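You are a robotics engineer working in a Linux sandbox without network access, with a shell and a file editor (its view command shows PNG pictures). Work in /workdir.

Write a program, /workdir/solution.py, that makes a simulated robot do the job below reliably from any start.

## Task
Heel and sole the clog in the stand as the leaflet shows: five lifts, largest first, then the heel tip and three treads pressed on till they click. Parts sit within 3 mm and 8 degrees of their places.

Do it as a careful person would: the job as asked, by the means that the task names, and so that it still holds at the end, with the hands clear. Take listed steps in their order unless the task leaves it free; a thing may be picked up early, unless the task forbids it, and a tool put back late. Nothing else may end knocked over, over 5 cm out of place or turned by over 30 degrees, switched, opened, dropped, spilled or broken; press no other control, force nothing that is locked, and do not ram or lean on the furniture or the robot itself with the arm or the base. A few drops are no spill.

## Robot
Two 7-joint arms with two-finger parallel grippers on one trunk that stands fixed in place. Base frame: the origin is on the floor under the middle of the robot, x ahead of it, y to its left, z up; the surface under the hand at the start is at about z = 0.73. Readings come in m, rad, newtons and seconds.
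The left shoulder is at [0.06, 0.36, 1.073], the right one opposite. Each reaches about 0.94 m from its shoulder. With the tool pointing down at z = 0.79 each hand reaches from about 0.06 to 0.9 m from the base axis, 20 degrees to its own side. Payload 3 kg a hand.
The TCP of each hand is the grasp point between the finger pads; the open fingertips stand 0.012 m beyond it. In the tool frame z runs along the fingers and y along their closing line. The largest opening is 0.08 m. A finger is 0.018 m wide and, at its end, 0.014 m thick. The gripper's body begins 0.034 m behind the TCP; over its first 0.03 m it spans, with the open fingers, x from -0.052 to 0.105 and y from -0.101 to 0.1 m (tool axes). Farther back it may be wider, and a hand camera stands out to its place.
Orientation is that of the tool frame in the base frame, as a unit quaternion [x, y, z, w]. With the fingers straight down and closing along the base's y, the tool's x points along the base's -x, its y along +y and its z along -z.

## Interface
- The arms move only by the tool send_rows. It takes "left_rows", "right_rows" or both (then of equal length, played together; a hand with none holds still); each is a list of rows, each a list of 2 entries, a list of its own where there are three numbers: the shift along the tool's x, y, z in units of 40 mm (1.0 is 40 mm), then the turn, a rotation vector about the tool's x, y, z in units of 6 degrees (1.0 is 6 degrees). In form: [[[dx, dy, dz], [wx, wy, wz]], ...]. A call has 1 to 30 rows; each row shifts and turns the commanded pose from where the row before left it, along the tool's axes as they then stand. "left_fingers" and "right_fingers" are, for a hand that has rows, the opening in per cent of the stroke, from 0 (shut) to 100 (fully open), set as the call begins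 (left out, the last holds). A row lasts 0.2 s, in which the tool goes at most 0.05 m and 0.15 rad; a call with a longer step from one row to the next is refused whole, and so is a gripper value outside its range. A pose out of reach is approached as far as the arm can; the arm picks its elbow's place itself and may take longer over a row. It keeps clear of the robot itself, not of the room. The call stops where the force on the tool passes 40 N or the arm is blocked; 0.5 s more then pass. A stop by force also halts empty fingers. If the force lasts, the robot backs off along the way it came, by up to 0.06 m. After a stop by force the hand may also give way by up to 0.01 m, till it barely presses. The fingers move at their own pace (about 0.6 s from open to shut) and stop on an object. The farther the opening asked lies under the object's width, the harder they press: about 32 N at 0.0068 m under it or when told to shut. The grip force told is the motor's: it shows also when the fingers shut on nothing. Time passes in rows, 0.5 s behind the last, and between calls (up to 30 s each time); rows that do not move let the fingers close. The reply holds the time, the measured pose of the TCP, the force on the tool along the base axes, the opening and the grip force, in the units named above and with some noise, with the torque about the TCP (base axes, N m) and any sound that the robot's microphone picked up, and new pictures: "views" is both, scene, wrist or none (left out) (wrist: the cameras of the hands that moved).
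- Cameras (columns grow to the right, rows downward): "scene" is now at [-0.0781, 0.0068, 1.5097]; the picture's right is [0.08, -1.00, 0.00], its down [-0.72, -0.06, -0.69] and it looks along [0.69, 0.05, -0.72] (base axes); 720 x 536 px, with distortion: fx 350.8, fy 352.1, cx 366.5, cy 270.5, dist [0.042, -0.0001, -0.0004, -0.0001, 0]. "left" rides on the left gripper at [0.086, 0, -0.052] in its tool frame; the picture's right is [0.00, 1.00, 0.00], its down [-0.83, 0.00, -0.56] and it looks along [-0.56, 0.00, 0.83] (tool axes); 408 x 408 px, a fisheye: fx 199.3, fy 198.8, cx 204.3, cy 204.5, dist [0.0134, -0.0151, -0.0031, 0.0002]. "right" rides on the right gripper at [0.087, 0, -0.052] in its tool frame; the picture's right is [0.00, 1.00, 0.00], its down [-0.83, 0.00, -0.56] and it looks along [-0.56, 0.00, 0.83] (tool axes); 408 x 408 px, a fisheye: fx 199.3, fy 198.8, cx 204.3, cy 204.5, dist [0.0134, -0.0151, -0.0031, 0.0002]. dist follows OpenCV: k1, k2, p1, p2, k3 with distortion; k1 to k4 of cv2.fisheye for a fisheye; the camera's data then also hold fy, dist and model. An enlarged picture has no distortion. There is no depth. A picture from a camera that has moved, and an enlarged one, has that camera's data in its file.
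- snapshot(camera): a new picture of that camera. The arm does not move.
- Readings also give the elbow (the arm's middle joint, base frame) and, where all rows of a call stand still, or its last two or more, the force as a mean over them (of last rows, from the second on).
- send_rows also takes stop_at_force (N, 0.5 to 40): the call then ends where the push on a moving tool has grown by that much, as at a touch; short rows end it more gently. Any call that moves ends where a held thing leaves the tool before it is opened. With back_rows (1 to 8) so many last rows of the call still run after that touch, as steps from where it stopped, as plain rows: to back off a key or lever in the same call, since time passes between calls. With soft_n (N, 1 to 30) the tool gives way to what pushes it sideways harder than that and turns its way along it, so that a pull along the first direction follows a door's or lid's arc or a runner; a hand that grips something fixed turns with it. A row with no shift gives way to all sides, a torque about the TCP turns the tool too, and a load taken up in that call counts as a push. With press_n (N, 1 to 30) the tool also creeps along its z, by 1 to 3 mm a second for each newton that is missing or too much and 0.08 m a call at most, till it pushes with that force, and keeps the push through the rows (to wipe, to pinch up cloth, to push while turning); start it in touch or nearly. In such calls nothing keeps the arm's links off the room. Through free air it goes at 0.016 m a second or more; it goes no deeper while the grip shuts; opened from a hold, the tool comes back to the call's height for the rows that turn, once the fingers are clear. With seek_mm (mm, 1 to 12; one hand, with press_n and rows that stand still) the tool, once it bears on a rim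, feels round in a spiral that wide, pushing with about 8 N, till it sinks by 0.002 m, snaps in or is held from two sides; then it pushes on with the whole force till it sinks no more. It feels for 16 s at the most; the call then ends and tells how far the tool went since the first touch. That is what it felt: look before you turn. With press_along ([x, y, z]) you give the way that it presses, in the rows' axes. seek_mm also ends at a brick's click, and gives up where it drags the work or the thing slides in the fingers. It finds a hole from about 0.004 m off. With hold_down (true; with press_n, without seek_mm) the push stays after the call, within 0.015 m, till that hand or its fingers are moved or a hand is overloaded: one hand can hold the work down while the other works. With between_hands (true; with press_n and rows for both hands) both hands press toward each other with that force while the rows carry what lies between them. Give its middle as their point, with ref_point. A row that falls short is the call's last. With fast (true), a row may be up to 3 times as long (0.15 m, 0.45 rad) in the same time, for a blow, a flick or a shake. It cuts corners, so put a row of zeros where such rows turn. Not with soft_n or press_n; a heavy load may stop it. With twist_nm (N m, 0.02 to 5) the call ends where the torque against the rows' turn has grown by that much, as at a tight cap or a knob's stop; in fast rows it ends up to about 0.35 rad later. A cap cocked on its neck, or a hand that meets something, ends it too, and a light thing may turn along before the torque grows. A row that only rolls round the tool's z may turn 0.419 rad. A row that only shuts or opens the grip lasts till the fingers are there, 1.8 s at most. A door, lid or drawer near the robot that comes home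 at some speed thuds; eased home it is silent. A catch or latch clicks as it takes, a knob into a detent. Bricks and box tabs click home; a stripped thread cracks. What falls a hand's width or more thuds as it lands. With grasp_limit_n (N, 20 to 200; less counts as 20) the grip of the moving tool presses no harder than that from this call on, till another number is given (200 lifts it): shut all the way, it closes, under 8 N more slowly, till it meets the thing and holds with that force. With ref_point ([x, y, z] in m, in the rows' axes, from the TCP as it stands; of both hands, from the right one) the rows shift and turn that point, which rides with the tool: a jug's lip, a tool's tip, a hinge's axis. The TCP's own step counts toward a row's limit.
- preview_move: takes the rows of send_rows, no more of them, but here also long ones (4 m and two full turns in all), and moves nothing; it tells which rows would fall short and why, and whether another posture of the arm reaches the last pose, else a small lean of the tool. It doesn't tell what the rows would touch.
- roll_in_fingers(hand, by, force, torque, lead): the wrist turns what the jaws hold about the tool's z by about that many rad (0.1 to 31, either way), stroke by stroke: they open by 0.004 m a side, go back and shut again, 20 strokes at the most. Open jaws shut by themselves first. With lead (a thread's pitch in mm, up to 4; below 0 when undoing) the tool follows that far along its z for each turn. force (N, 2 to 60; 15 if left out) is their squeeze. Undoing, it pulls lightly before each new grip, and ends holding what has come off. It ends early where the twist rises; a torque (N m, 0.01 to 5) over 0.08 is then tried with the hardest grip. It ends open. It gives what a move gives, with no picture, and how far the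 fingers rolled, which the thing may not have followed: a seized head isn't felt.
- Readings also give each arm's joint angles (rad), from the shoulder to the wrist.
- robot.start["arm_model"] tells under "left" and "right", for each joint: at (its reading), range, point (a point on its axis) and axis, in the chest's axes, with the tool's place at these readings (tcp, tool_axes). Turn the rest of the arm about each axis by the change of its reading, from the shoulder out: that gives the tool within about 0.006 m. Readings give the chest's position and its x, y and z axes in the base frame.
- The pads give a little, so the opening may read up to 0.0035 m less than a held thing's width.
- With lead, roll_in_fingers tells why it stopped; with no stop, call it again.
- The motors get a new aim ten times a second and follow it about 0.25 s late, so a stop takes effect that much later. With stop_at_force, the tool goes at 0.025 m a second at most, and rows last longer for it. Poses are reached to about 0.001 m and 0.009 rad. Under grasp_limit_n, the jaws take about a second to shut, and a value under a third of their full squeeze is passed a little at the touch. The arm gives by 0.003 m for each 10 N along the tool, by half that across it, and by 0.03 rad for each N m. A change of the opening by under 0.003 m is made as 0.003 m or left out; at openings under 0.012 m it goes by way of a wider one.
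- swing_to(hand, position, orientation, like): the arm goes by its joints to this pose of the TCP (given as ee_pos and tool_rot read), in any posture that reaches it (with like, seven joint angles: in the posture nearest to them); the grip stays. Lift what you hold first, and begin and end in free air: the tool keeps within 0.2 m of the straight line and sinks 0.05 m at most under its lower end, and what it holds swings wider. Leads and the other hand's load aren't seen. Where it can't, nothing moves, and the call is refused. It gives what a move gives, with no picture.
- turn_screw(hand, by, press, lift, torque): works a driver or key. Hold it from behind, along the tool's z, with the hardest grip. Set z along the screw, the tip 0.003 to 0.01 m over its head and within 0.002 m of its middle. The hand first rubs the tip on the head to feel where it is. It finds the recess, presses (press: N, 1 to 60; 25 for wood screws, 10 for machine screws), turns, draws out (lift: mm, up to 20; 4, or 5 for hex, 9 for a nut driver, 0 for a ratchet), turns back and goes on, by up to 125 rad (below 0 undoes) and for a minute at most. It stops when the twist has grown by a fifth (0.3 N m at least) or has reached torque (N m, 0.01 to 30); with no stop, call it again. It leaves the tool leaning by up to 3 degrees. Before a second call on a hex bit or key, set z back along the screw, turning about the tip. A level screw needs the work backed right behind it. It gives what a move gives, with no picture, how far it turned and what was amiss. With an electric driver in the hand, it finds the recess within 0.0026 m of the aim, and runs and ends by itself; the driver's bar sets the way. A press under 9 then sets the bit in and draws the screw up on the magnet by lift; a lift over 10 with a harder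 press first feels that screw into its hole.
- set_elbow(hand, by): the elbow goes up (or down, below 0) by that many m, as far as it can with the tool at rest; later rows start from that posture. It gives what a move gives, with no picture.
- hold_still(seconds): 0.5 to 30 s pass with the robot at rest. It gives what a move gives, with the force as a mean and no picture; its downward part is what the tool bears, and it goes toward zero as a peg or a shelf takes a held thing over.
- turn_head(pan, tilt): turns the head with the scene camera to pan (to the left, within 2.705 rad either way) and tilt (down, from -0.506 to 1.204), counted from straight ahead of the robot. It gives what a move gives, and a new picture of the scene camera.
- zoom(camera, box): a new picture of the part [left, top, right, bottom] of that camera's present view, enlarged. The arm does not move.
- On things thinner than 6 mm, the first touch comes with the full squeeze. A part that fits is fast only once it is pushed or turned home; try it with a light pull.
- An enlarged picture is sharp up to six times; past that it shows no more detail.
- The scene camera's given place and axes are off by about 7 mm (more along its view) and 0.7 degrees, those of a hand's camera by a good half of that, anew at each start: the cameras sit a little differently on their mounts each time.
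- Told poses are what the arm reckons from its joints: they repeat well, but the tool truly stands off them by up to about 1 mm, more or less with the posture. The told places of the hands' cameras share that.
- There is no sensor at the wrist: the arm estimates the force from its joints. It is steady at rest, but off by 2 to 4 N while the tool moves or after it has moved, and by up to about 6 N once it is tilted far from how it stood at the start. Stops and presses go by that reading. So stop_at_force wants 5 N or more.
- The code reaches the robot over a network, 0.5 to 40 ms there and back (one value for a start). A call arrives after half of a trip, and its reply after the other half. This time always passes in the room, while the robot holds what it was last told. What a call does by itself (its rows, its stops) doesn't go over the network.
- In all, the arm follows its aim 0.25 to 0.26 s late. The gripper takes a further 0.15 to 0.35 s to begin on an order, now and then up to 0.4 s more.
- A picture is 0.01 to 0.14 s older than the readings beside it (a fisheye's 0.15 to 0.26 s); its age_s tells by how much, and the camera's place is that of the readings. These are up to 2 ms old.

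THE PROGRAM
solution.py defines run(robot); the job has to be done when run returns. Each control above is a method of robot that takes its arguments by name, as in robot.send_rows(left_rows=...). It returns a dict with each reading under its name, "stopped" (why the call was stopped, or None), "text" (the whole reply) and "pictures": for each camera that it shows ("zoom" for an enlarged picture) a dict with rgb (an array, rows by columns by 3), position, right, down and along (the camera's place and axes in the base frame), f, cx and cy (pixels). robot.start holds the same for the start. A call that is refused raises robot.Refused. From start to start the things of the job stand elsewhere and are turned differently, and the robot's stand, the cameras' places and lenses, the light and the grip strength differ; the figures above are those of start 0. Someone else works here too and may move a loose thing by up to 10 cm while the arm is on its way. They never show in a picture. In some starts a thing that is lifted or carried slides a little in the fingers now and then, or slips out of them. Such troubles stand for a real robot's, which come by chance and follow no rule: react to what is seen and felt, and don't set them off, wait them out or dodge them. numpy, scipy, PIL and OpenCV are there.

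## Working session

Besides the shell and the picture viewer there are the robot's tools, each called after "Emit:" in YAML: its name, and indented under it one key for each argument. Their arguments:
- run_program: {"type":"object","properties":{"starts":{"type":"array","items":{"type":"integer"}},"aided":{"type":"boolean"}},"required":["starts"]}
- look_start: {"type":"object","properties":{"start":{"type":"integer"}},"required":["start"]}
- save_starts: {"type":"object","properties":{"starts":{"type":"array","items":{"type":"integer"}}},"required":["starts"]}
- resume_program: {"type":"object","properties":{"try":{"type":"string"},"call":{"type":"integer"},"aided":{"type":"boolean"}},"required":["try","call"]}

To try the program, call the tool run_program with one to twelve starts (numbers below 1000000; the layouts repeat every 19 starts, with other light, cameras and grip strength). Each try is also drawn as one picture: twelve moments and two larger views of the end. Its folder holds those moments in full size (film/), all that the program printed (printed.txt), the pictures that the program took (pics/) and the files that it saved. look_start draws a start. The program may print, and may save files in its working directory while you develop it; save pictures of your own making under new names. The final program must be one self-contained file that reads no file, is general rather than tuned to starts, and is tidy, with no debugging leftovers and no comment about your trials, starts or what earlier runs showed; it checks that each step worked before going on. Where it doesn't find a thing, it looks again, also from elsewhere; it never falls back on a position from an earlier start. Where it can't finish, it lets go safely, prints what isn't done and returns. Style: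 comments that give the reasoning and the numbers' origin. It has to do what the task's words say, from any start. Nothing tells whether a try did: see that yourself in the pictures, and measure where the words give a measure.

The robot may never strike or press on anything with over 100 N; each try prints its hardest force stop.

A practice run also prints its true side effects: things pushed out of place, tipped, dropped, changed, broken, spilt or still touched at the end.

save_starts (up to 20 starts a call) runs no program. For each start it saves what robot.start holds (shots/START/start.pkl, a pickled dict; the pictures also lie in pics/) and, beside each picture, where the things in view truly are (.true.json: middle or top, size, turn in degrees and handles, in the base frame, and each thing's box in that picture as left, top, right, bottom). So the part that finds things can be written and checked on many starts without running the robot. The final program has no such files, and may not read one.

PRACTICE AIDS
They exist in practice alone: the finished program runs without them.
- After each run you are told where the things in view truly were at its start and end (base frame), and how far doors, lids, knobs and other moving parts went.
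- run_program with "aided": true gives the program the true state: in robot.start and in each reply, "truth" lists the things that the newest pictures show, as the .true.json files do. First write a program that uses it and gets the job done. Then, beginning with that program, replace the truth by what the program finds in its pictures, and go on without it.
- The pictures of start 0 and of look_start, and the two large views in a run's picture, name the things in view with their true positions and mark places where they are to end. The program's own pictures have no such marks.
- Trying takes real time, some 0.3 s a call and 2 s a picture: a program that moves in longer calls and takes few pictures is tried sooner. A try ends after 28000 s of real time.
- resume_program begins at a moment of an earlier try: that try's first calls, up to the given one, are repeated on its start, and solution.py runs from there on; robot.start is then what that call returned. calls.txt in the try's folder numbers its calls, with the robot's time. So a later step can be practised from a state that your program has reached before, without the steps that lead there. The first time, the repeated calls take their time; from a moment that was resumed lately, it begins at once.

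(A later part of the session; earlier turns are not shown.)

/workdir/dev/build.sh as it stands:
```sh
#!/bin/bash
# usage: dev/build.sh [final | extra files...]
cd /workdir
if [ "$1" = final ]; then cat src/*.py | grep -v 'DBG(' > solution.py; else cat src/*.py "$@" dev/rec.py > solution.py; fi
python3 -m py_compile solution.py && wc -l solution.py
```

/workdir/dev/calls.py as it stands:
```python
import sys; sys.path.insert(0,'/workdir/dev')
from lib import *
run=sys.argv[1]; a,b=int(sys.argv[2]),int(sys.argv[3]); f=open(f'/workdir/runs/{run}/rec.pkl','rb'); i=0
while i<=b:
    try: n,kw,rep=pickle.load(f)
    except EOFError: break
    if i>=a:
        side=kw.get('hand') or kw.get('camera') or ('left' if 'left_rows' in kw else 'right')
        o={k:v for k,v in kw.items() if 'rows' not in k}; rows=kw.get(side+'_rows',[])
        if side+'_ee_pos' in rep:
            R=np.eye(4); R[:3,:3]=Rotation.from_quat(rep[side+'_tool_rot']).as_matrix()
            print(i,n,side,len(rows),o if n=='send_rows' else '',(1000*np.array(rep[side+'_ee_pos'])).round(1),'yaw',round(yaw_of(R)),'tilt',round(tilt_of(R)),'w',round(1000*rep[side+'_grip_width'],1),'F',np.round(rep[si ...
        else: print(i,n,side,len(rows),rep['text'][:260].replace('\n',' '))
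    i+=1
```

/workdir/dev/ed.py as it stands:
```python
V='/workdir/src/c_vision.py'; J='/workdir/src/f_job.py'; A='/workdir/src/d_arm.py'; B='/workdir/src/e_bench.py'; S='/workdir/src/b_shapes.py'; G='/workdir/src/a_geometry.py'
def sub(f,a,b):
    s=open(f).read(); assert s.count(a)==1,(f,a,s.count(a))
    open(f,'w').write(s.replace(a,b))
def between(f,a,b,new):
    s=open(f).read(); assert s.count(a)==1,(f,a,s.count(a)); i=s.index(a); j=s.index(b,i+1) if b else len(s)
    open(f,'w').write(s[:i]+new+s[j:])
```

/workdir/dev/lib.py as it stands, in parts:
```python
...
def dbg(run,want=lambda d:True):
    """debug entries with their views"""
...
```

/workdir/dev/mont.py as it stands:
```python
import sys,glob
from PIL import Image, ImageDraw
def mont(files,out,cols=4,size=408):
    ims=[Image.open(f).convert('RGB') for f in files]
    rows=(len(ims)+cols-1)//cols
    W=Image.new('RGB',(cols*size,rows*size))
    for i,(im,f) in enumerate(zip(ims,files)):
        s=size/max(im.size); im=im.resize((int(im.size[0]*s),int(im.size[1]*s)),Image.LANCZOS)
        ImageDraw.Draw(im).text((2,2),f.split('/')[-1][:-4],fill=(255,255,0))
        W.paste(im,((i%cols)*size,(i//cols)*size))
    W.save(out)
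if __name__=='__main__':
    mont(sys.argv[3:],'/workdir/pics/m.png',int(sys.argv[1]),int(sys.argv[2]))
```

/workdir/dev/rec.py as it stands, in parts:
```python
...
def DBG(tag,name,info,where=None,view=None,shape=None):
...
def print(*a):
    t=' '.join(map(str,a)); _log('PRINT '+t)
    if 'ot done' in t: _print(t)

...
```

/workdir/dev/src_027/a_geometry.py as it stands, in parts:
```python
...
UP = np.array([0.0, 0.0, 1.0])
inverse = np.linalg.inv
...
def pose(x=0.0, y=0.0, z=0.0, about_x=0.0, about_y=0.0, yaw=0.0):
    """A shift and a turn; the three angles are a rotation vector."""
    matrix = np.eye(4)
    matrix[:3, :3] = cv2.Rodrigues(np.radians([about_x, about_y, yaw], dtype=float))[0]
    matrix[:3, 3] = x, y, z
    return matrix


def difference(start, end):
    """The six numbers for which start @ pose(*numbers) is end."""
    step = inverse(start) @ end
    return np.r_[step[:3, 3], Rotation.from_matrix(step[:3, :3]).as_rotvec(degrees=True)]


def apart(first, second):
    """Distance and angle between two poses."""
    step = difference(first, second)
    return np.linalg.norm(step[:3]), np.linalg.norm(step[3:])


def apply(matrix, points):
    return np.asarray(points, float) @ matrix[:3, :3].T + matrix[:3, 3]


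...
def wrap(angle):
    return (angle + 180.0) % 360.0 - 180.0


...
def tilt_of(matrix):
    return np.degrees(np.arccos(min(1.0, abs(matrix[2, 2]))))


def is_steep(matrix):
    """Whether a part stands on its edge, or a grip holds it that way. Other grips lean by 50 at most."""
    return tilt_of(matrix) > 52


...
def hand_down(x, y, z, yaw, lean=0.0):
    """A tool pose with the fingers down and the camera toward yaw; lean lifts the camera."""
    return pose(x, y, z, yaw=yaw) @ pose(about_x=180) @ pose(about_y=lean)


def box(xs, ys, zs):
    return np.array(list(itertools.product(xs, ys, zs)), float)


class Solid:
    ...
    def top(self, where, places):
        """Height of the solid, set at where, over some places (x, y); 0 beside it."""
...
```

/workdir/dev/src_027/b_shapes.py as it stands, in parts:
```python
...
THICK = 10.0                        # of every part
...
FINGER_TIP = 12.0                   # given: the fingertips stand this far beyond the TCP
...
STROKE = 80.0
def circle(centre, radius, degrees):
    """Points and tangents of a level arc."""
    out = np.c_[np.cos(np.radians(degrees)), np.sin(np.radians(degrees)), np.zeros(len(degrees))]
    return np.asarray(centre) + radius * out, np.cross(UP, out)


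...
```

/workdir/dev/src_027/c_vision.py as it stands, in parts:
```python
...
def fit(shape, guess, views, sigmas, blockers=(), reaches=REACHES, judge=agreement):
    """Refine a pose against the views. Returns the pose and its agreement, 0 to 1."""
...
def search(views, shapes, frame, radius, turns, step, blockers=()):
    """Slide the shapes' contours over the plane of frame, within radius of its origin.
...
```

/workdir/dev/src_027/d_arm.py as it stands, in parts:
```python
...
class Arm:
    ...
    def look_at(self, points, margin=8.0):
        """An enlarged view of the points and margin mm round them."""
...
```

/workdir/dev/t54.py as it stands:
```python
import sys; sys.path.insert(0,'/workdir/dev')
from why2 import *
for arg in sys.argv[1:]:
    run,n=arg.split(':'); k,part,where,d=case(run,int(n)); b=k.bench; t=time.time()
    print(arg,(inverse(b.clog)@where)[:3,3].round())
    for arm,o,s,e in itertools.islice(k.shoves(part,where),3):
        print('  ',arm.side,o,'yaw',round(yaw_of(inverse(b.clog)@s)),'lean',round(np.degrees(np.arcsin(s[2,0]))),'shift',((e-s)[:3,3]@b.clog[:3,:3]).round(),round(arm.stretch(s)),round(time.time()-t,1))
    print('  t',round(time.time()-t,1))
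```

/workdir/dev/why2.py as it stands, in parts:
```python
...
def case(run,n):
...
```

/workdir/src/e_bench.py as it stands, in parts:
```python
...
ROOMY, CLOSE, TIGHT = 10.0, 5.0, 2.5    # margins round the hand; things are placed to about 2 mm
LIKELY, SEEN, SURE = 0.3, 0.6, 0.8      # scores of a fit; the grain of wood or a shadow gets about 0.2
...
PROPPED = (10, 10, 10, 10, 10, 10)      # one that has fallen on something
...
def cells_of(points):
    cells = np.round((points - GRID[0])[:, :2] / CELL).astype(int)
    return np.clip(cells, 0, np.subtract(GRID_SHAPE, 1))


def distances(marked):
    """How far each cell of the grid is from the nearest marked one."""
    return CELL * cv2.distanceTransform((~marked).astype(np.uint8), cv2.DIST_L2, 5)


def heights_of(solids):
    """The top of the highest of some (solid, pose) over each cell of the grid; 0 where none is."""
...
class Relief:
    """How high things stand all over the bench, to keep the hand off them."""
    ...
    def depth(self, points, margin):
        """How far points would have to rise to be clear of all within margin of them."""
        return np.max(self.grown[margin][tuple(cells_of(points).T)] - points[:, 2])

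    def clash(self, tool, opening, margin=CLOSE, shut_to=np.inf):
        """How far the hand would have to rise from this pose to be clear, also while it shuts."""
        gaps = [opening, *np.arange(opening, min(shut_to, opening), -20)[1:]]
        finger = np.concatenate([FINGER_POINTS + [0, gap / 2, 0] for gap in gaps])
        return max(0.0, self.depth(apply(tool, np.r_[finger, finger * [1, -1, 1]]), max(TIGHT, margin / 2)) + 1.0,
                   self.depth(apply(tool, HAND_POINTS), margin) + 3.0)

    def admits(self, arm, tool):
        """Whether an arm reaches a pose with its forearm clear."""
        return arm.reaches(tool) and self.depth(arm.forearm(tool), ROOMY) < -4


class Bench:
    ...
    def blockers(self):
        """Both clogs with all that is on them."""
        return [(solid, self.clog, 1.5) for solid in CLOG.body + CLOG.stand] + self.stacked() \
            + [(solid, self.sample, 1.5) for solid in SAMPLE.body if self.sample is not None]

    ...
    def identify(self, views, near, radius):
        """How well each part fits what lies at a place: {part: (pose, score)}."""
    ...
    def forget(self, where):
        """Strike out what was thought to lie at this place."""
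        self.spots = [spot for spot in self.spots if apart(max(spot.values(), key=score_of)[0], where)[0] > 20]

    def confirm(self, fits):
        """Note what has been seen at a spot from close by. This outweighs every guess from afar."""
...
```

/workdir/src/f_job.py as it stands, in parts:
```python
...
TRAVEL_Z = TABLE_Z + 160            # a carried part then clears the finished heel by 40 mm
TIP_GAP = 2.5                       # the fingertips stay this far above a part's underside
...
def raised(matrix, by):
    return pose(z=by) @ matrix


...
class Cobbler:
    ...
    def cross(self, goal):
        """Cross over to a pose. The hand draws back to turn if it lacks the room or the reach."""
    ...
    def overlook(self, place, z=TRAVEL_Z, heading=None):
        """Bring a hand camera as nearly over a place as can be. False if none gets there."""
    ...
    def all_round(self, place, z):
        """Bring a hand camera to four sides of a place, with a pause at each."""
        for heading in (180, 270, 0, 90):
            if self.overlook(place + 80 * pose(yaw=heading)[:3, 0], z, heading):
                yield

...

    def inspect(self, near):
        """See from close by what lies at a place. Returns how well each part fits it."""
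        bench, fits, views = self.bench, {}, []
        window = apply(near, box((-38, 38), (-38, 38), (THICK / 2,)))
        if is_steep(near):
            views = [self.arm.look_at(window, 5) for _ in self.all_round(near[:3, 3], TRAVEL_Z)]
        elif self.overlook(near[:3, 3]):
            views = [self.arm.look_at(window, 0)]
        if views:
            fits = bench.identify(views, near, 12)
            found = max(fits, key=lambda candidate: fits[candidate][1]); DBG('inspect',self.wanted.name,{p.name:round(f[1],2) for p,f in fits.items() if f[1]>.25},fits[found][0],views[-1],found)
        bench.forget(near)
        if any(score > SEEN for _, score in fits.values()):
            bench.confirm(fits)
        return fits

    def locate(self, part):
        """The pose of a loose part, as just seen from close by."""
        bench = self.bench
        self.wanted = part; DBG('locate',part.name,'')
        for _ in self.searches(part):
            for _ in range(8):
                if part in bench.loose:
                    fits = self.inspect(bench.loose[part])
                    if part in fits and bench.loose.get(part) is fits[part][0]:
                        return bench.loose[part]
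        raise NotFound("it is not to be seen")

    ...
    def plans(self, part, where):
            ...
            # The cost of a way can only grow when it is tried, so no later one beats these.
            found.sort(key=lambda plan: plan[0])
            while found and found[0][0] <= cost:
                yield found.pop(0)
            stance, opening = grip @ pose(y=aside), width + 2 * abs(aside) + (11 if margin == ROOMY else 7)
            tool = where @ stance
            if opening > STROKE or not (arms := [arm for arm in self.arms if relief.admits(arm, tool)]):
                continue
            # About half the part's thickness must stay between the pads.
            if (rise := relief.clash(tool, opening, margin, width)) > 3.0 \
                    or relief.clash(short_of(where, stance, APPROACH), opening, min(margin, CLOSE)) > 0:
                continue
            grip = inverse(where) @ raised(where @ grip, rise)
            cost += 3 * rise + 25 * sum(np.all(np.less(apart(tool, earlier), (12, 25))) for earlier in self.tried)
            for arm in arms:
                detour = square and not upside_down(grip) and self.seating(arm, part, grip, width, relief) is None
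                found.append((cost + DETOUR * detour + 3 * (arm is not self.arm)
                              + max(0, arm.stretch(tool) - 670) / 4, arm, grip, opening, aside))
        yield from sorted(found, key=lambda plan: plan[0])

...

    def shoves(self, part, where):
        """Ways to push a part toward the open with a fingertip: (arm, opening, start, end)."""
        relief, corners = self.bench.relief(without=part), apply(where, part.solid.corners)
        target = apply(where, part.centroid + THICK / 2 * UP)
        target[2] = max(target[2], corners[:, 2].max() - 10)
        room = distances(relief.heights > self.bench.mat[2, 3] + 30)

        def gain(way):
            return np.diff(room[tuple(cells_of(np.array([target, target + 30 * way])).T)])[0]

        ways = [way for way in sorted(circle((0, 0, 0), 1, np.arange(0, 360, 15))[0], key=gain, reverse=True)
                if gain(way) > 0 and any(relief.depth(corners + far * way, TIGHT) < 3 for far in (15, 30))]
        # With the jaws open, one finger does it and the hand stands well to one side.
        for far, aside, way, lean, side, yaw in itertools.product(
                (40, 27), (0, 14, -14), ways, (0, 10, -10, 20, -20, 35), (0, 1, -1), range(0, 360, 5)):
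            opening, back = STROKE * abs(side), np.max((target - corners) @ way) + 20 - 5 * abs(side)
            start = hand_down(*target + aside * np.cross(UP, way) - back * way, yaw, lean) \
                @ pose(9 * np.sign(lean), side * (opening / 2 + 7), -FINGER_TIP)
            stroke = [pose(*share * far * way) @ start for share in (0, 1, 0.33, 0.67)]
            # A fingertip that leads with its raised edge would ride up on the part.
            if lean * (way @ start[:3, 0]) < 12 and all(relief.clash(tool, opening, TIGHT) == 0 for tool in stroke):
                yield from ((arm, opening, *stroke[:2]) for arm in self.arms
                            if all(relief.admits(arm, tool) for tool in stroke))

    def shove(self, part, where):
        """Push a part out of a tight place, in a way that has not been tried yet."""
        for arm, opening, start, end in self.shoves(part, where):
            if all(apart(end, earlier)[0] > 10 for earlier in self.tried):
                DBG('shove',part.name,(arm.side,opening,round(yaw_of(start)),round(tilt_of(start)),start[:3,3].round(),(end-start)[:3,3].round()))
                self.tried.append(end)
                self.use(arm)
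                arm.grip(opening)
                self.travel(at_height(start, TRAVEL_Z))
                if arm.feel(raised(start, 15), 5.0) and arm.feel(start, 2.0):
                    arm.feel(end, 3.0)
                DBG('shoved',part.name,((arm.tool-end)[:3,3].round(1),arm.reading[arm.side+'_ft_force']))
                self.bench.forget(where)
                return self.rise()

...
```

```bash
cd /workdir; cat > dev/story.py <<'E'
import sys,re
for run in sys.argv[1:]:
    print('==',run); last=None; n=0
    for l in open(f'/workdir/runs/{run}/log.txt'):
        l=l.rstrip()
        if 'truth' in l:
            t=l[l.index('rel'):]
            if t!=last: print('      at',t)
            last=t
        elif re.search(r'PRINT|shove|plan |stopped=s| seat ',l):
            l=re.sub(r'; trying again','',l)
            if l.startswith('PRINT') and l==locals().get('pl'): continue
            pl=l; print(re.sub(r'\s+',' ',l)[:150])
E
python3 dev/story.py 033_start67 | cut -c1-140 | head -120
```

```text
== 033_start67
      at rel [-207.   77.    5.] tilt 0
[32] plan largest lift ('left', 'cost', 2, 'yaw', 180, 'tilt', 0, 69, 0, ([ 8. , 0. , 14.5]))
PRINT largest lift: it has moved
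      at rel [-244.   44.    5.] tilt 0
[53] plan largest lift ('left', 'cost', 2, 'yaw', 180, 'tilt', 0, 69, 0, ([ 8. , 0. , 14.5]))
PRINT largest lift: TEST DROP
      at rel [172.  18.  16.] tilt 0
[80] shove largest lift ('left', 80.0, -35, 10, ([ 609., -152., 763.]), ([-28., -28., 0.]))
[87] shoved largest lift (([ 1.3, 0.6, -0.9]), [-0.5, 0.8, 1.0])
PRINT largest lift: there was no room for the hand round it
      at rel [188.  -2.  14.] tilt 16
[105] plan largest lift ('right', 'cost', 6, 'yaw', -90, 'tilt', 0, 66, 0, ([-1.5, 0. , 14.5]))
 [112] send_rows: stopped=stopped in row 4 (right hand): the held thing left the tool; the commanded pose is now the measured one heard=None
PRINT largest lift: stopped in row 4 (right hand): the held thing left the tool; the commanded pose is now the measured one
      at rel [197. -10.  12.] tilt 12
[129] plan largest lift ('left', 'cost', 7, 'yaw', 90, 'tilt', 0, 66, 0, ([-1.5, -0. , 14.5]))
[148] seat largest lift (([ 0.71, 1.2 , 0.36, 0.28, -0.45, 0.02]), 0.92)
      at rel [-346.   13.    5.] tilt 0
[153] plan large lift ('left', 'cost', 2, 'yaw', 180, 'tilt', 0, 65, 0, ([ 8. , 0. , 14.5]))
 [162] send_rows: stopped=stopped in row 9 (left hand): the held thing left the tool; the commanded pose is now the measured one heard=thud
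PRINT large lift: stopped in row 9 (left hand): the held thing left the tool; the commanded pose is now the measured one
      at rel [-200.    7.    5.] tilt 0
[178] plan large lift ('left', 'cost', 2, 'yaw', 180, 'tilt', 0, 65, 0, ([ 8. , 0. , 14.5]))
[200] seat large lift (([ 0.18, -0.16, -0.06, 0.17, -0.15, 0.11]), 0.92)
      at rel [-183.  -70.    5.] tilt 0
[205] plan medium lift ('left', 'cost', 2, 'yaw', 180, 'tilt', 0, 61, 0, ([ 8. , 0. , 14.5]))
PRINT medium lift: TEST DROP
      at rel [159.  31.  14.] tilt 16
[231] shove medium lift ('left', 80.0, 145, 0, ([ 607., -134., 764.]), ([-10., -39., 0.]))
[237] shoved medium lift (([-0.5, -1. , 1.4]), [0.0, 0.9, 4.0])
PRINT medium lift: there was no room for the hand round it
      at rel [165.  28.  14.] tilt 17
[251] shove medium lift ('right', 80.0, 150, 20, ([ 602., -138., 767.]), ([-20., -35., 0.]))
[256] shoved medium lift (([ 0.1, -0.4, 0.7]), [1.3, 1.4, 2.4])
PRINT medium lift: there was no room for the hand round it
      at rel [172.  24.  14.] tilt 17
[274] plan medium lift ('left', 'cost', 170, 'yaw', 60, 'tilt', 50, 67, 0, ([ -1.3, -12.4, 17.1]))
PRINT medium lift: the fingers shut on nothing
      at rel [155.  77.   5.] tilt 0
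[300] plan medium lift ('right', 'cost', 93, 'yaw', 90, 'tilt', 10, 74, 8, ([ 0.5, -1.8, 18.9]))
[319] seat medium lift (([ 0.17, 0.15, 0.26, -0.04, -0.28, 0.08]), 0.96)
      at rel [-224.  158.    5.] tilt 0
[328] plan small lift ('left', 'cost', 21, 'yaw', 180, 'tilt', 10, 53, 0, ([ 9.8, -0. , 16.1]))
[347] seat small lift (([ 0.87, -0.16, 0.41, 0.36, 0.18, 0.07]), 0.87)
      at rel [-302.  126.    5.] tilt 0
[353] plan smallest lift ('left', 'cost', 2, 'yaw', 180, 'tilt', 0, 53, 0, ([ 8. , -0. , 14.5]))
[374] seat smallest lift (([0.06, 0.37, 0. , 0.16, 0.03, 0.08]), 0.96)
      at rel [  8. 118.   5.] tilt 0
[379] plan heel tip ('left', 'cost', 46, 'yaw', 45, 'tilt', 0, 61, 0, ([ 7. , -1.7, 14.5]))
PRINT heel tip: TEST DROP
      at rel [42. 69.  5.] tilt 0
[414] plan heel tip ('right', 'cost', 101, 'yaw', 10, 'tilt', 20, 64, -8, ([15.9, 0.1, 17.5]))
 [417] send_rows: stopped=stopped in row 4 (right hand): the force on the tool changed by as much as was asked; the commanded pose now l hea
PRINT heel tip: the fingers met something beside it
[436] plan heel tip ('right', 'cost', 126, 'yaw', 10, 'tilt', 20, 64, -8, ([15.9, 0.1, 17.4]))
 [440] send_rows: stopped=stopped in row 4 (right hand): the force on the tool changed by as much as was asked; the commanded pose now l hea
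PRINT heel tip: the fingers met something beside it
[470] plan heel tip ('left', 'cost', 155, 'yaw', 10, 'tilt', 20, 64, -8, ([15.9, 0.1, 17.3]))
 [473] send_rows: stopped=stopped in row 2 (left hand): the force on the tool changed by as much as was asked; the commanded pose now li hea
PRINT heel tip: the fingers met something beside it
[499] plan heel tip ('right', 'cost', 177, 'yaw', 10, 'tilt', 20, 64, -8, ([15.9, 0.1, 17.6]))
 [503] send_rows: stopped=stopped in row 4 (right hand): the force on the tool changed by as much as was asked; the commanded pose now l hea
PRINT heel tip: the fingers met something beside it
[522] plan heel tip ('right', 'cost', 202, 'yaw', 10, 'tilt', 20, 64, -8, ([15.9, 0.1, 17.5]))
 [526] send_rows: stopped=stopped in row 4 (right hand): the force on the tool changed by as much as was asked; the commanded pose now l hea
PRINT heel tip: the fingers met something beside it
[545] plan heel tip ('right', 'cost', 226, 'yaw', 10, 'tilt', 20, 64, -8, ([15.9, 0.1, 17.4]))
 [549] send_rows: stopped=stopped in row 5 (right hand): the force on the tool changed by as much as was asked; the commanded pose now l hea
PRINT heel tip: the fingers met something beside it
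[570] plan heel tip ('right', 'cost', 251, 'yaw', 10, 'tilt', 20, 64, -8, ([15.9, 0.1, 17.4]))
 [574] send_rows: stopped=stopped in row 5 (right hand): the force on the tool changed by as much as was asked; the commanded pose now l hea
PRINT heel tip: the fingers met something beside it
[595] plan heel tip ('right', 'cost', 276, 'yaw', 10, 'tilt', 20, 64, -8, ([15.9, 0.1, 17.4]))
 [599] send_rows: stopped=stopped in row 4 (right hand): the force on the tool changed by as much as was asked; the commanded pose now l hea
PRINT heel tip: the fingers met something beside it
[618] plan heel tip ('right', 'cost', 302, 'yaw', 10, 'tilt', 20, 64, -8, ([15.9, 0.1, 17.5]))
 [621] send_rows: stopped=stopped in row 4 (right hand): the force on the tool changed by as much as was asked; the commanded pose now l hea
PRINT heel tip: the fingers met something beside it
[642] plan heel tip ('right', 'cost', 326, 'yaw', 10, 'tilt', 20, 64, -8, ([15.9, 0.1, 17.5]))
 [646] send_rows: stopped=stopped in row 5 (right hand): the force on the tool changed by as much as was asked; the commanded pose now l hea
PRINT heel tip: the fingers met something beside it
[672] plan heel tip ('left', 'cost', 355, 'yaw', 10, 'tilt', 20, 64, -8, ([15.9, 0.1, 17.6]))
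 [675] send_rows: stopped=stopped in row 4 (left hand): the force on the tool changed by as much as was asked; the commanded pose now li hea
PRINT heel tip: the fingers met something beside it
[698] plan heel tip ('right', 'cost', 376, 'yaw', 10, 'tilt', 20, 64, -8, ([15.9, 0.1, 17.5]))
 [702] send_rows: stopped=stopped in row 6 (right hand): the force on the tool changed by as much as was asked; the commanded pose now l hea
PRINT heel tip: the fingers met something beside it
[721] plan heel tip ('right', 'cost', 401, 'yaw', 10, 'tilt', 20, 64, -8, ([15.9, 0.1, 17.5]))
 [725] send_rows: stopped=stopped in row 5 (right hand): the force on the tool changed by as much as was asked; the commanded pose now l hea
PRINT heel tip: the fingers met something beside it
PRINT heel tip GIVEN UP it could not be put on
      at rel [359. -78.   4.] tilt 22
[743] plan toe plate ('right', 'cost', 54, 'yaw', 180, 'tilt', 0, 58, 0, ([-5.9, -0. , 15.7]))
PRINT toe plate: it has moved
[762] plan toe plate ('right', 'cost', 55, 'yaw', -20, 'tilt', 10, 56, 0, ([-0.8, -4. , 16.4]))
 [766] send_rows: stopped=stopped in row 8 (right hand): the force on the tool changed by as much as was asked; the commanded pose now l hea
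PRINT toe plate: TEST DROP
      at rel [ 6. 73. 11.] tilt 17
PRINT toe plate: there was no room for the hand round it
[808] plan toe plate ('left', 'cost', 100, 'yaw', 175, 'tilt', 30, 54, 0, ([-11.2, -0.6, 20.3]))
PRINT toe plate: it has moved
[829] plan toe plate ('left', 'cost', 125, 'yaw', 175, 'tilt', 30, 54, 0, ([-11.1, -0.6, 20.3]))
PRINT toe plate: it has moved
[848] shove toe plate ('left', 80.0, 165, 20, ([654., 30., 757.]), ([ 0., 40., 0.]))
 [853] send_rows: stopped=stopped in row 10 (left hand): the force on the tool changed by as much as was asked; the commanded pose now l hea
[853] shoved toe plate (([ 1.5, -40.8, 3.2]), [0.7, 1.3, 3.5])
PRINT toe plate: there was no room for the hand round it
[874] plan toe plate ('left', 'cost', 150, 'yaw', 175, 'tilt', 30, 54, 0, ([-11.1, -0.6, 20.2]))
PRINT toe plate: it has moved
[895] plan toe plate ('left', 'cost', 175, 'yaw', 175, 'tilt', 30, 54, 0, ([-11.1, -0.6, 20.2]))
PRINT toe plate: it has moved
[918] plan toe plate ('left', 'cost', 200, 'yaw', 175, 'tilt', 30, 54, 0, ([-11.1, -0.6, 20.2]))
PRINT toe plate: it has moved
[937] shove toe plate ('left', 80.0, -175, 35, ([642., 30., 757.]), ([ 0., 40., 0.]))
 [942] send_rows: stopped=stopped in row 9 (left hand): the force on the tool changed by as much as was asked; the commanded pose now li hea
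[942] shoved toe plate (([ 0.4, -40.2, 3.2]), [1.6, 1.0, 3.2])
PRINT toe plate: there was no room for the hand round it
[959] shove toe plate ('left', 0.0, 180, 35, ([634., 70., 758.]), ([ 20., -35., 0.]))
[965] shoved toe plate (([ 0.5, -0. , -0.4]), [0.4, 1.3, 2.9])
```

```bash
cd /workdir; export OMP_NUM_THREADS=1; python3 dev/story.py 033_start67 | cut -c1-140 | tail -n +121 | head -40; python3 dev/story.py 033_start68 | cut -c1-140 | sed -n '/plan ball tread/,$p' | head -60; grep -n "^\[41[0-9]\]\|^\[8[01][0-9]\]\|^\[83[0-9]\]" runs/033_start67/log.txt | cut -c1-200; ls runs/033_start67 | grep -E "^d(41|80|81)"
```

```text
PRINT toe plate: there was no room for the hand round it
      at rel [28. 78. 11.] tilt 19
[980] shove toe plate ('left', 80.0, 175, 35, ([635., 84., 757.]), ([ 20., -35., 0.]))
[986] shoved toe plate (([-0.2, 0.6, 0.6]), [0.8, 1.3, 3.1])
PRINT toe plate: there was no room for the hand round it
      at rel [51. 91. 11.] tilt 19
[1002] plan toe plate ('left', 'cost', 87, 'yaw', -60, 'tilt', 10, 66, -8, ([ 1.1, -6.4, 15.9]))
PRINT toe plate: it has moved
[1025] plan toe plate ('left', 'cost', 112, 'yaw', -60, 'tilt', 10, 66, -8, ([ 1.1, -6.4, 15.9]))
PRINT toe plate: it has moved
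PRINT toe plate GIVEN UP it could not be put on
      at rel [313.  10.   5.] tilt 0
[1047] plan ball tread ('right', 'cost', 45, 'yaw', 155, 'tilt', 0, 69, 0, ([ 1.4, 1.8, 14.5]))
PRINT ball tread: TEST DROP
      at rel [24. 69. 14.] tilt 16
[1089] shove ball tread ('left', 0.0, 180, 20, ([628., 55., 765.]), ([ 20., -35., 0.]))
 [1095] send_rows: stopped=stopped in row 13 (left hand): the force on the tool changed by as much as was asked; the commanded pose now l he
[1095] shoved ball tread (([-3.8, 4.9, 1. ]), [0.0, 2.6, 6.1])
PRINT ball tread: there was no room for the hand round it
      at rel [27. 71. 14.] tilt 17
[1116] plan ball tread ('left', 'cost', 163, 'yaw', 180, 'tilt', 40, 64, 0, ([11.5, -0.6, 20.3]))
 [1127] send_rows: stopped=stopped in row 8 (left hand): the force on the tool changed by as much as was asked; the commanded pose now li he
      at rel [  -1. -165.   -1.] tilt 0
[1135] plan ball tread ('left', 'cost', 0, 'yaw', 90, 'tilt', 0, 41, 0, ([-0. , 0. , 14.5]))
[1157] seat ball tread (([ 0.21, 0.05, -0.38, 0.48, 0.38, -0.14]), 0.98)
      at rel [199.  30.   5.] tilt 0
[1163] plan front tread ('left', 'cost', 68, 'yaw', 95, 'tilt', 0, 59, -8, ([ 0. , 5. , 14.5]))
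PRINT front tread: TEST DROP
      at rel [151.  42.  11.] tilt 13
[1192] plan front tread ('right', 'cost', 127, 'yaw', 90, 'tilt', 0, 37, 0, ([ 0. , 5. , 14.5]))
      at rel [  78. -166.   -1.] tilt 0
[1214] plan front tread ('right', 'cost', 0, 'yaw', 0, 'tilt', 0, 68, 0, ([ 0. , 0. , 14.5]))
 [1229] send_rows: stopped=stopped in row 7 (right hand): the force on the tool changed by as much as was asked; the commanded pose now l he
[1234] seat front tread (([-0.49, 0.43, -0.07, -0.24, 0.86, -0.08]), 0.86)
PRINT Not done: heel tip, toe plate
[381] plan ball tread ('right', 'cost', 53, 'yaw', -20, 'tilt', 10, 68, 0, ([-0.4, 2.6, 15.9]))
PRINT ball tread: TEST DROP
      at rel [25. 67. 10.] tilt 14
PRINT ball tread: there was no room for the hand round it
PRINT ball tread GIVEN UP it could not be put on
      at rel [299. -89.   3.] tilt 8
[565] plan front tread ('right', 'cost', 14, 'yaw', 0, 'tilt', 10, 68, 0, ([-1.9, -0.4, 18.4]))
PRINT front tread: TEST DROP
      at rel [151.  43.  11.] tilt 12
[590] shove front tread ('right', 80.0, -10, 10, ([ 741., -182., 760.]), ([-10., -39., 0.]))
[596] shoved front tread (([-0.6, -0.8, -0.6]), [-1.7, -0.5, 0.4])
PRINT front tread: there was no room for the hand round it
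      at rel [152.  41.  11.] tilt 12
[610] shove front tread ('right', 80.0, -20, 10, ([ 738., -189., 760.]), ([-19., -19., 0.]))
[616] shoved front tread (([1. , 0.2, 0.6]), [0.8, -0.5, -0.1])
PRINT front tread: there was no room for the hand round it
      at rel [155.  37.  11.] tilt 12
[630] shove front tread ('right', 80.0, -20, 10, ([ 737., -190., 759.]), ([-20., -35., 0.]))
[636] shoved front tread (([ 0.7, 1.1, -0.4]), [-1.0, -1.3, 1.7])
PRINT front tread: there was no room for the hand round it
      at rel [155.  36.  11.] tilt 12
[650] shove front tread ('right', 80.0, 105, 20, ([ 622., -178., 760.]), ([ 35., -20., 0.]))
[655] shoved front tread (([-0. , 0.9, 0.2]), [-0.8, 0.3, 0.4])
PRINT front tread: there was no room for the hand round it
      at rel [155.  50.  11.] tilt 12
[668] shove front tread ('right', 80.0, -5, 10, ([ 741., -179., 760.]), ([ 0., -40., 0.]))
[674] shoved front tread (([-0.4, 0.9, -0.5]), [0.0, 1.1, 0.3])
PRINT front tread: there was no room for the hand round it
      at rel [157.  48.  10.] tilt 12
[688] shove front tread ('right', 80.0, -15, 10, ([ 742., -185., 760.]), ([ -7., -26., 0.]))
[694] shoved front tread (([ 0.5, -0.1, 0.2]), [-0.2, -0.2, -0.7])
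PRINT front tread: there was no room for the hand round it
PRINT front tread GIVEN UP it could not be put on
PRINT Not done: ball tread, front tread
140:[414] plan heel tip ('right', 'cost', 101, 'yaw', 10, 'tilt', 20, 64, -8, ([15.9,  0.1, 17.5]))
141:[416] last heel tip (([ 1.31,  0.13,  0.36, -0.07,  0.63, -0.26]), 0.92, (0.96))
144:[419] locate heel tip 
256:[804] inspect toe plate {'heel tip': (0.44), 'toe plate': (0.76), 'ball tread': (0.37), 'front tread': (0.32)}
258:[808] plan toe plate ('left', 'cost', 100, 'yaw', 175, 'tilt', 30, 54, 0, ([-11.2,  -0.6,  20.3]))
259:[810] last toe plate (([-2.68, -0.9 ,  5.75, -0.77, -2.58,  3.59]), 0.52, (0.73))
261:[812] locate toe plate 
265:[831] last toe plate (([-2.84, -0.48,  5.09, -1.05, -2.6 ,  2.92]), 0.55, (0.73))
267:[833] locate toe plate 
268:[838] unwound  (1.58, ([-0.24, -0.02, -0.11,  2.54, -0.  ,  0.62, -0.35]))
d416_last.jpg
d804_inspect.jpg
d810_last.jpg
```

```bash
cd /workdir; export OMP_NUM_THREADS=1; cat > /tmp/a.py <<'E'
import sys; sys.path.insert(0,'/workdir/dev')
from lib import *
for run in ('033_start67','033_start68','033_start69'):
  for d in dbg(run,lambda d:d['tag'] in('inspect','last')):
    t=d['truth'].get(d['name'])
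    if t and (t.get('tilt') or 0)%180>3:
        c=apply(d['where'],d['part'].middle+5*UP); e=c-1000*np.array(t['centre'])
        if np.linalg.norm(e)<15: print(run[-2:],d['n'],d['tag'],d['name'],'err',e.round(1),'tilt',round(tilt_of(d['where'])),t.get('tilt'))
E
python3 /tmp/a.py | awk 'NR%2==1' | head -70; cd runs/033_start67; python3 ../../dev/mont.py 3 500 d804_inspect.jpg d810_last.jpg d416_last.jpg; python3 ../../dev/calls.py 033_start67 415 419 2>&1 | cut -c1-250
```

```text
67 102 inspect largest lift err [ 0.4 -1.1 -1. ] tilt 16 16
67 125 inspect largest lift err [ 0.2 -0.7 -0.6] tilt 12 12
67 231 inspect medium lift err [ 0.5 -0.7  0.4] tilt 16 16
67 269 inspect medium lift err [ 0.9 -0.5  0.2] tilt 17 17
67 740 inspect toe plate err [-0.8  0.3 -3.2] tilt 18 22
67 758 inspect toe plate err [ 0.6 -0.7 -3. ] tilt 17 22
67 789 inspect toe plate err [-1.4  0.3 -2.2] tilt 26 17
67 810 last toe plate err [-4.2 -0.3  1.4] tilt 10 17
67 831 last toe plate err [-4.1  0.1  0.8] tilt 11 17
67 870 inspect toe plate err [-1.7 -0.3 -4.7] tilt 10 17
67 891 inspect toe plate err [-1.6 -0.3 -4.5] tilt 11 17
67 914 inspect toe plate err [-1.6 -0.4 -4.5] tilt 11 17
67 937 inspect toe plate err [-1.5 -0.2 -4.7] tilt 11 17
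67 980 inspect toe plate err [-0.9  0.1 -5.5] tilt 12 19
67 1004 last toe plate err [-1.6 -0.4 -5.2] tilt 5 19
67 1027 last toe plate err [-2.7 -0.3 -5.7] tilt 4 19
67 1112 inspect ball tread err [-0.4 -0.6 -1.4] tilt 16 17
67 1189 inspect front tread err [0.9 0.1 0.4] tilt 15 13
68 53 inspect large lift err [-0.6 -0.4  0.5] tilt 9 9
68 248 last heel tip err [-1.  -0.5 -0.2] tilt 88 90
68 378 inspect ball tread err [-1.7 -0.3 -2.2] tilt 12 12
68 406 inspect ball tread err [ 0.2 -1.2 -1.8] tilt 15 14
68 430 inspect ball tread err [ 0.3 -1.2 -2. ] tilt 15 14
68 454 inspect ball tread err [ 0.5 -1.3 -2. ] tilt 15 14
68 478 inspect ball tread err [ 0.2 -1.4 -1.8] tilt 15 14
68 502 inspect ball tread err [ 0.1 -1.1 -1.8] tilt 15 14
68 526 inspect ball tread err [ 0.  -1.1 -2. ] tilt 15 14
68 550 inspect ball tread err [ 0.3 -1.1 -1.7] tilt 15 14
68 567 last front tread err [ 0.2 -0.8 -1.2] tilt 8 8
68 610 inspect front tread err [-0.  -1.8 -1.3] tilt 13 12
68 650 inspect front tread err [-0.6 -1.2 -1.9] tilt 13 12
68 688 inspect front tread err [-0.5 -1.1 -0.7] tilt 13 12
68 720 inspect front tread err [-0.5 -1.2 -0.8] tilt 13 12
68 744 inspect front tread err [-0.6 -1.2 -1.1] tilt 13 12
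68 768 inspect front tread err [-0.7 -1.  -1.2] tilt 13 12
69 164 inspect medium lift err [0.3 0.1 0.3] tilt 13 12
69 382 inspect toe plate err [-0.3 -0.9 -0. ] tilt 90 90
69 451 inspect ball tread err [-1.3  0.1 -1.4] tilt 11 11
69 479 inspect ball tread err [ 0.9 -0.3 -0.8] tilt 11 169
69 497 last ball tread err [ 0.5 -0.8 -0.7] tilt 88 90
69 575 last front tread err [ 0.1 -0.4 -0.4] tilt 12 12
415 send_rows right 27 {'stop_at_force': 8.0} [657.2 -11.7 774.3] yaw -20 tilt 20 w 64.0 F [ 1. -0.  0.]  
416 zoom right 0 3.59 times; it has an f, cx and cy of its own
417 send_rows right 6 {'stop_at_force': 8.0} [658.6 -12.1 768. ] yaw -21 tilt 20 w 64.0 F [-1. -2.  1.] stopped in row 4 (right hand): the force on the tool changed 
418 send_rows right 6 {'right_fingers': 90.0} [658.2 -11.5 768.3] yaw -21 tilt 20 w 72.2 F [-1. -1.  0.]  
419 send_rows right 8 {} [658.6 -12.6 890.7] yaw -21 tilt 20 w 72.2 F [ 0. -1. -0.]  
```

View /workdir/pics/m.png

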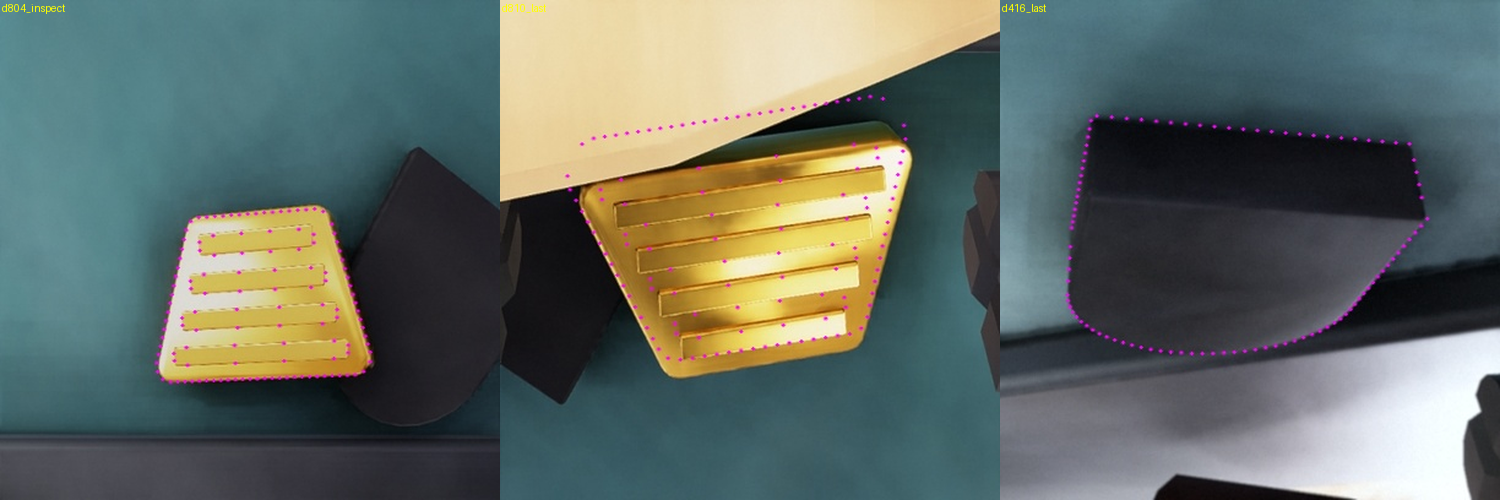

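```bash
cd /workdir; export OMP_NUM_THREADS=1; python3 - <<'E'
import sys; sys.path.insert(0,'dev')
from ed import *
between(J,'    def inspect(self','    def locate(self','''    def inspect(self, near):
        """See from close by what lies at a place. Returns how well each part fits it."""
        bench, fits, views = self.bench, {}, []
        window = apply(near, box((-38, 38), (-38, 38), (THICK / 2,)))
        from_all_round = (self.arm.look_at(window, 5) for _ in self.all_round(near[:3, 3], TRAVEL_Z))
        if is_steep(near):
            views = list(from_all_round)
        elif self.overlook(near[:3, 3]):
            views = [self.arm.look_at(window, 0)]
        if views:
            fits = bench.identify(views, near, 12)
            found = max(fits, key=lambda candidate: fits[candidate][1]); DBG('inspect',self.wanted.name,{p.name:round(f[1],2) for p,f in fits.items() if f[1]>.25},fits[found][0],views[-1],found)
        for part, (where, score) in fits.items():
            # One view tells only to 5 mm how high a part lies that has fallen on something.
            if self.tried and score > SEEN and apply(where, part.solid.corners)[:, 2].max() > bench.mat[2, 3] + THICK + 2:
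                views += from_all_round
                fits[part] = fit(part, where, views, PROPPED, bench.blockers(), (5.0, 3.0, 2.0, 1.2))[0], score
                DBG('refined',part.name,difference(where,fits[part][0]).round(1),fits[part][0],views[-1],part)
        bench.forget(near)
        if any(score > SEEN for _, score in fits.values()):
            bench.confirm(fits)
        return fits

''')
sub(J,'''            # About half the part's thickness must stay between the pads.
''','''            repeats = sum(np.all(np.less(apart(tool, earlier), (12, 25))) for earlier in self.tried)
            # About half the part's thickness must stay between the pads.
''') if False else None
sub(J,'''            grip = inverse(where) @ raised(where @ grip, rise)
            cost += 3 * rise + 25 * sum(np.all(np.less(apart(tool, earlier), (12, 25))) for earlier in self.tried)
''','''            repeats = sum(np.all(np.less(apart(tool, earlier), (12, 25))) for earlier in self.tried)
            if repeats >= (1 if margin == TIGHT else 2):
                continue
            grip = inverse(where) @ raised(where @ grip, rise)
            cost += 3 * rise + 25 * repeats
''')
between(J,'    def shoves(self','    def shove(self','''    def shoves(self, part, where):
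        """Ways to push a part toward the open with a fingertip: (arm, opening, start, end)."""
        relief, itself = self.bench.relief(without=part), Relief(heights_of([(part.solid, where)]))
        corners, middle = apply(where, part.solid.corners), apply(where, part.centroid + THICK / 2 * UP)
        room = distances(relief.heights > self.bench.mat[2, 3] + 30)

        def gain(way):
            return np.diff(room[tuple(cells_of(np.array([middle, middle + 30 * way])).T)])[0]

        ways = [way for way in sorted(circle((0, 0, 0), 1, np.arange(0, 360, 15))[0], key=gain, reverse=True)
                if gain(way) > 0 and any(relief.depth(corners + far * way, TIGHT) < 3 for far in (15, 30))]
        # With the jaws open, one finger does it and the hand stands well to one side.
        for far, aside, way, lean, side, yaw in itertools.product(
                (40, 27), (0, 14, -14), ways, (0, 10, -10, 20, -20, 35), (0, 1, -1), range(0, 360, 5)):
            opening, back = STROKE * abs(side), np.max((middle - corners) @ way) + 20 - 5 * abs(side)
            behind = middle + aside * np.cross(UP, way) - back * way
            tip = hand_down(*behind[:2], corners[:, 2].min() + TIP_GAP, yaw, lean)
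            start = tip @ pose(9 * np.sign(lean), side * (opening / 2 + 7), -FINGER_TIP)
            # The lowest edge of the fingertip has to lead, and to meet the part well below its top.
            if lean * (way @ start[:3, 0]) > 12:
                continue
            limit = itself.depth((tip[:3, 3] + (far - 8) * way)[None], TIGHT) - 4
            stroke = [pose(*share * far * way) @ start for share in (0, 1, 0.33, 0.67)]
            if all(relief.clash(tool, opening, TIGHT) < limit for tool in stroke):
                rise = max(relief.clash(tool, opening, TIGHT) for tool in stroke)
                stroke = [raised(tool, rise) for tool in stroke]
                yield from ((arm, opening, *stroke[:2]) for arm in self.arms
                            if itself.clash(stroke[0], opening, TIGHT) == 0
                            and all(relief.admits(arm, tool) for tool in stroke))

''')
E
python3 dev/t54.py 027_start61:590 027_start65:484 027_start59:799 027_start59:417 033_start68:406 033_start68:590 033_start68:650 033_start67:414 033_start67:1089 033_start67:231 2>&1 | tail -50
```

```text
027_start61:590 [78. 76. 10.]
   right 80.0 yaw 70 lean -20 shift [-39.  10.  -0.] 631 0.8
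   right 80.0 yaw 70 lean -20 shift [-26.   7.  -0.] 631 3.9
  t 6.2
027_start65:484 [153.  54.  14.]
   left 80.0 yaw 75 lean 10 shift [ 35. -20.   0.] 625 0.1
   right 80.0 yaw 75 lean 10 shift [ 35. -20.   0.] 542 0.1
   left 80.0 yaw 80 lean 10 shift [ 35. -20.   0.] 630 0.1
  t 0.1
027_start59:799 [-46. -41.  24.]
  t 13.4
027_start59:417 [-47.  11.  59.]
   left 80.0 yaw 175 lean 10 shift [-7. 26.  0.] 672 1.3
   left 80.0 yaw -180 lean 10 shift [-7. 26.  0.] 672 1.3
   left 80.0 yaw -175 lean 10 shift [-7. 26.  0.] 671 1.3
  t 1.3
033_start68:406 [27. 66.  4.]
  t 14.1
033_start68:590 [152.  43.   6.]
   right 80.0 yaw 80 lean 10 shift [ 39. -10.   0.] 598 1.5
   right 80.0 yaw 85 lean 10 shift [ 39. -10.   0.] 600 1.5
   right 80.0 yaw 70 lean 0 shift [ 19. -19.   0.] 616 4.8
  t 4.8
033_start68:650 [156.  36.   5.]
   right 80.0 yaw -165 lean 20 shift [20. 35.  0.] 517 5.8
   right 80.0 yaw 10 lean -20 shift [20. 35.  0.] 512 5.8
   right 80.0 yaw 15 lean -20 shift [20. 35.  0.] 517 5.8
  t 5.8
Traceback (most recent call last):
  File "/workdir/dev/t54.py", line 4, in <module>
    run,n=arg.split(':'); k,part,where,d=case(run,int(n)); b=k.bench; t=time.time()
                                         ~~~~^^^^^^^^^^^^
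  File "/workdir/dev/why2.py", line 5, in case
    d=[d for d in dbg(run,lambda d:d['n']==n) if d['tag']=='inspect'][0]; part=d['part']; b.mounted=PARTS[:PARTS.index(part)]; where=d['where']
      ~~~~~~~~~~~~~~~~~~~~~~~~~~~~~~~~~~~~~~~~~~~~~~~~~~~~~~~~~~~~~~~^^^
IndexError: list index out of range
```

```bash
cd /workdir; export OMP_NUM_THREADS=1; sed -i 's/(far - 8) \* way)\[None\], TIGHT) - 4/(far - 6) * way)[None], CLOSE) - 4/' src/f_job.py; python3 dev/t54.py 027_start59:799 033_start68:590 033_start68:650 033_start67:1089 033_start67:231 2>&1 | tail -50; sed -i "s/^_SPOT=.*/_SPOT={'medium lift':(160,30),'heel tip':(40,66),'ball tread':(10,-62),'front tread':(150,42)}/" dev/x6.py; dev/build.sh dev/x6.py
```

```text
027_start59:799 [-46. -41.  24.]
  t 13.1
033_start68:590 [152.  43.   6.]
   right 80.0 yaw 80 lean 10 shift [ 39. -10.   0.] 598 1.5
   right 80.0 yaw 85 lean 10 shift [ 39. -10.   0.] 600 1.5
   right 80.0 yaw 70 lean 0 shift [ 19. -19.   0.] 616 4.9
  t 4.9
033_start68:650 [156.  36.   5.]
   right 80.0 yaw 70 lean 10 shift [ 35. -20.   0.] 592 2.5
   right 80.0 yaw 75 lean 10 shift [ 35. -20.   0.] 594 2.5
   right 80.0 yaw 80 lean 10 shift [ 35. -20.   0.] 597 2.5
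  t 2.5
033_start67:1089 [26. 70.  9.]
   left 0.0 yaw -70 lean 35 shift [39. 10.  0.] 662 2.1
   left 80.0 yaw -100 lean 35 shift [39. 10.  0.] 688 2.2
   left 80.0 yaw -95 lean 35 shift [39. 10.  0.] 681 2.2
  t 2.2
033_start67:231 [162.  31.  10.]
   left 80.0 yaw -125 lean 0 shift [ 39. -10.   0.] 658 1.8
   right 80.0 yaw -125 lean 0 shift [ 39. -10.   0.] 515 1.8
   left 80.0 yaw -120 lean 0 shift [ 39. -10.   0.] 662 1.8
  t 1.8
2104 solution.py
```

```bash
cd /workdir; export OMP_NUM_THREADS=1; python3 - <<'E'
import sys; sys.path.insert(0,'dev')
from ed import *
sub(J,'''        room = distances(relief.heights > self.bench.mat[2, 3] + 30)
''','''        foot = corners[corners[:, 2] < corners[:, 2].min() + 15]
        room = distances(relief.heights > self.bench.mat[2, 3] + 30)
''')
sub(J,'relief.depth(corners + far * way, TIGHT) < 3','relief.depth(foot + far * way, TIGHT) < 3')
sub(J,'corners[:, 2].min() + TIP_GAP, yaw','foot[:, 2].min() + TIP_GAP, yaw')
E
python3 dev/t54.py 027_start59:799 027_start59:417 033_start68:406;  dev/build.sh dev/x6.py
```

```text
027_start59:799 [-46. -41.  24.]
  t 13.4
027_start59:417 [-47.  11.  59.]
   left 0.0 yaw -180 lean 10 shift [-10.  39.   0.] 633 0.1
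   right 0.0 yaw 0 lean -10 shift [-10.  39.   0.] 508 0.1
   left 0.0 yaw -180 lean 20 shift [-10.  39.   0.] 660 0.2
  t 0.2
033_start68:406 [27. 66.  4.]
  t 15.1
2105 solution.py
```

```bash
cd /workdir; export OMP_NUM_THREADS=1; cat > /tmp/a.py <<'E'
import sys; sys.path.insert(0,'/workdir/dev')
from why2 import *
k,part,where,d=case('027_start59',799); b=k.bench; R=b.clog[:3,:3]
relief, itself = b.relief(without=part), Relief(heights_of([(part.solid, where)]))
corners, middle = apply(where, part.solid.corners), apply(where, part.centroid + THICK / 2 * UP)
foot = corners[corners[:, 2] < corners[:, 2].min() + 15]
c=apply(inverse(b.clog),corners); print(c.min(0),c.max(0),c[c[:,2].argmax()],c[c[:,2].argmin()])
room = distances(relief.heights > b.mat[2, 3] + 30)
for way in circle((0, 0, 0), 1, np.arange(0, 360, 15))[0]:
    g=np.diff(room[tuple(cells_of(np.array([middle, middle + 30 * way])).T)])[0]
    if g<0: continue
    best=(-99,)
    for aside,lean,side,yaw in itertools.product((0,14,-14),(0,20,-20,35),(0,1,-1),range(0,360,10)):
        opening, back = STROKE * abs(side), np.max((middle - corners) @ way) + 20 - 5 * abs(side)
        behind = middle + aside * np.cross(UP, way) - back * way
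        tip = hand_down(*behind[:2], foot[:, 2].min() + TIP_GAP, yaw, lean)
        start = tip @ pose(9 * np.sign(lean), side * (opening / 2 + 7), -FINGER_TIP)
        limit = itself.depth((tip[:3, 3] + 34 * way)[None], CLOSE) - 4
        rise=max(relief.clash(pose(*sh*40*way)@start,opening,TIGHT) for sh in (0,.5,1))
        best=max(best,(round(limit-rise,1),round(limit),aside,lean,side,wrap(yaw+90),round(itself.clash(raised(start,rise),opening,TIGHT),1)))
    print((way@R).round(2),round(g,1),[round(relief.depth(foot+f*way,TIGHT),1) for f in(15,30)],best)
E
python3 /tmp/a.py | sed 's/np.float[0-9]*//g'
```

```text
[-66.   -63.83  -0.5 ] [-27.07 -25.25  54.02] [-55.23 -33.46  54.02] [-60.27 -51.85  -0.5 ]
[-0.97 -0.26 -0.  ] 2.5 [(-0.0), (-0.0)] ((-27.3), 18, 14, 0, 1, 80.0, 0.0)
[-0.87 -0.5  -0.  ] 10.5 [(-0.0), (-0.0)] ((-22.5), 48, -14, 35, -1, 170.0, 0.0)
[-0.71 -0.71 -0.  ] 16.5 [(-0.0), (-0.0)] ((-12.6), 48, -14, 35, -1, 170.0, 0.0)
[-0.5  -0.87 -0.  ] 22.5 [(-0.0), (-0.0)] ((-13.7), 45, -14, 35, -1, 90.0, 0.0)
[-0.26 -0.97 -0.  ] 26.4 [(-0.0), (-2.9)] ((-14.0), 46, 0, -20, 0, -30.0, 0.0)
[ 0. -1. -0.] 30.0 [(-0.0), (-6.0)] ((-9.0), 47, 0, 0, 0, 0.0, 0.0)
[ 0.26 -0.97 -0.  ] 27.5 [(-0.0), (-2.9)] ((-10.3), 45, 14, 20, -1, -180.0, 0.0)
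[ 0.5  -0.87 -0.  ] 25.0 [(-0.0), (-0.0)] ((-11.9), 45, 14, 35, -1, 90.0, 0.0)
[ 0.71 -0.71  0.  ] 19.5 [(-0.0), (-0.0)] ((-53.1), 46, 0, 35, 0, 170.0, 0.0)
[ 0.87 -0.5   0.  ] 13.5 [(-0.0), (-0.0)] ((-31.3), 14, -14, 0, 1, -90.0, 0.0)
[ 0.97 -0.26  0.  ] 5.5 [(-0.0), (-0.0)] ((-10.1), 14, -14, 35, 0, 90.0, 0.0)
```

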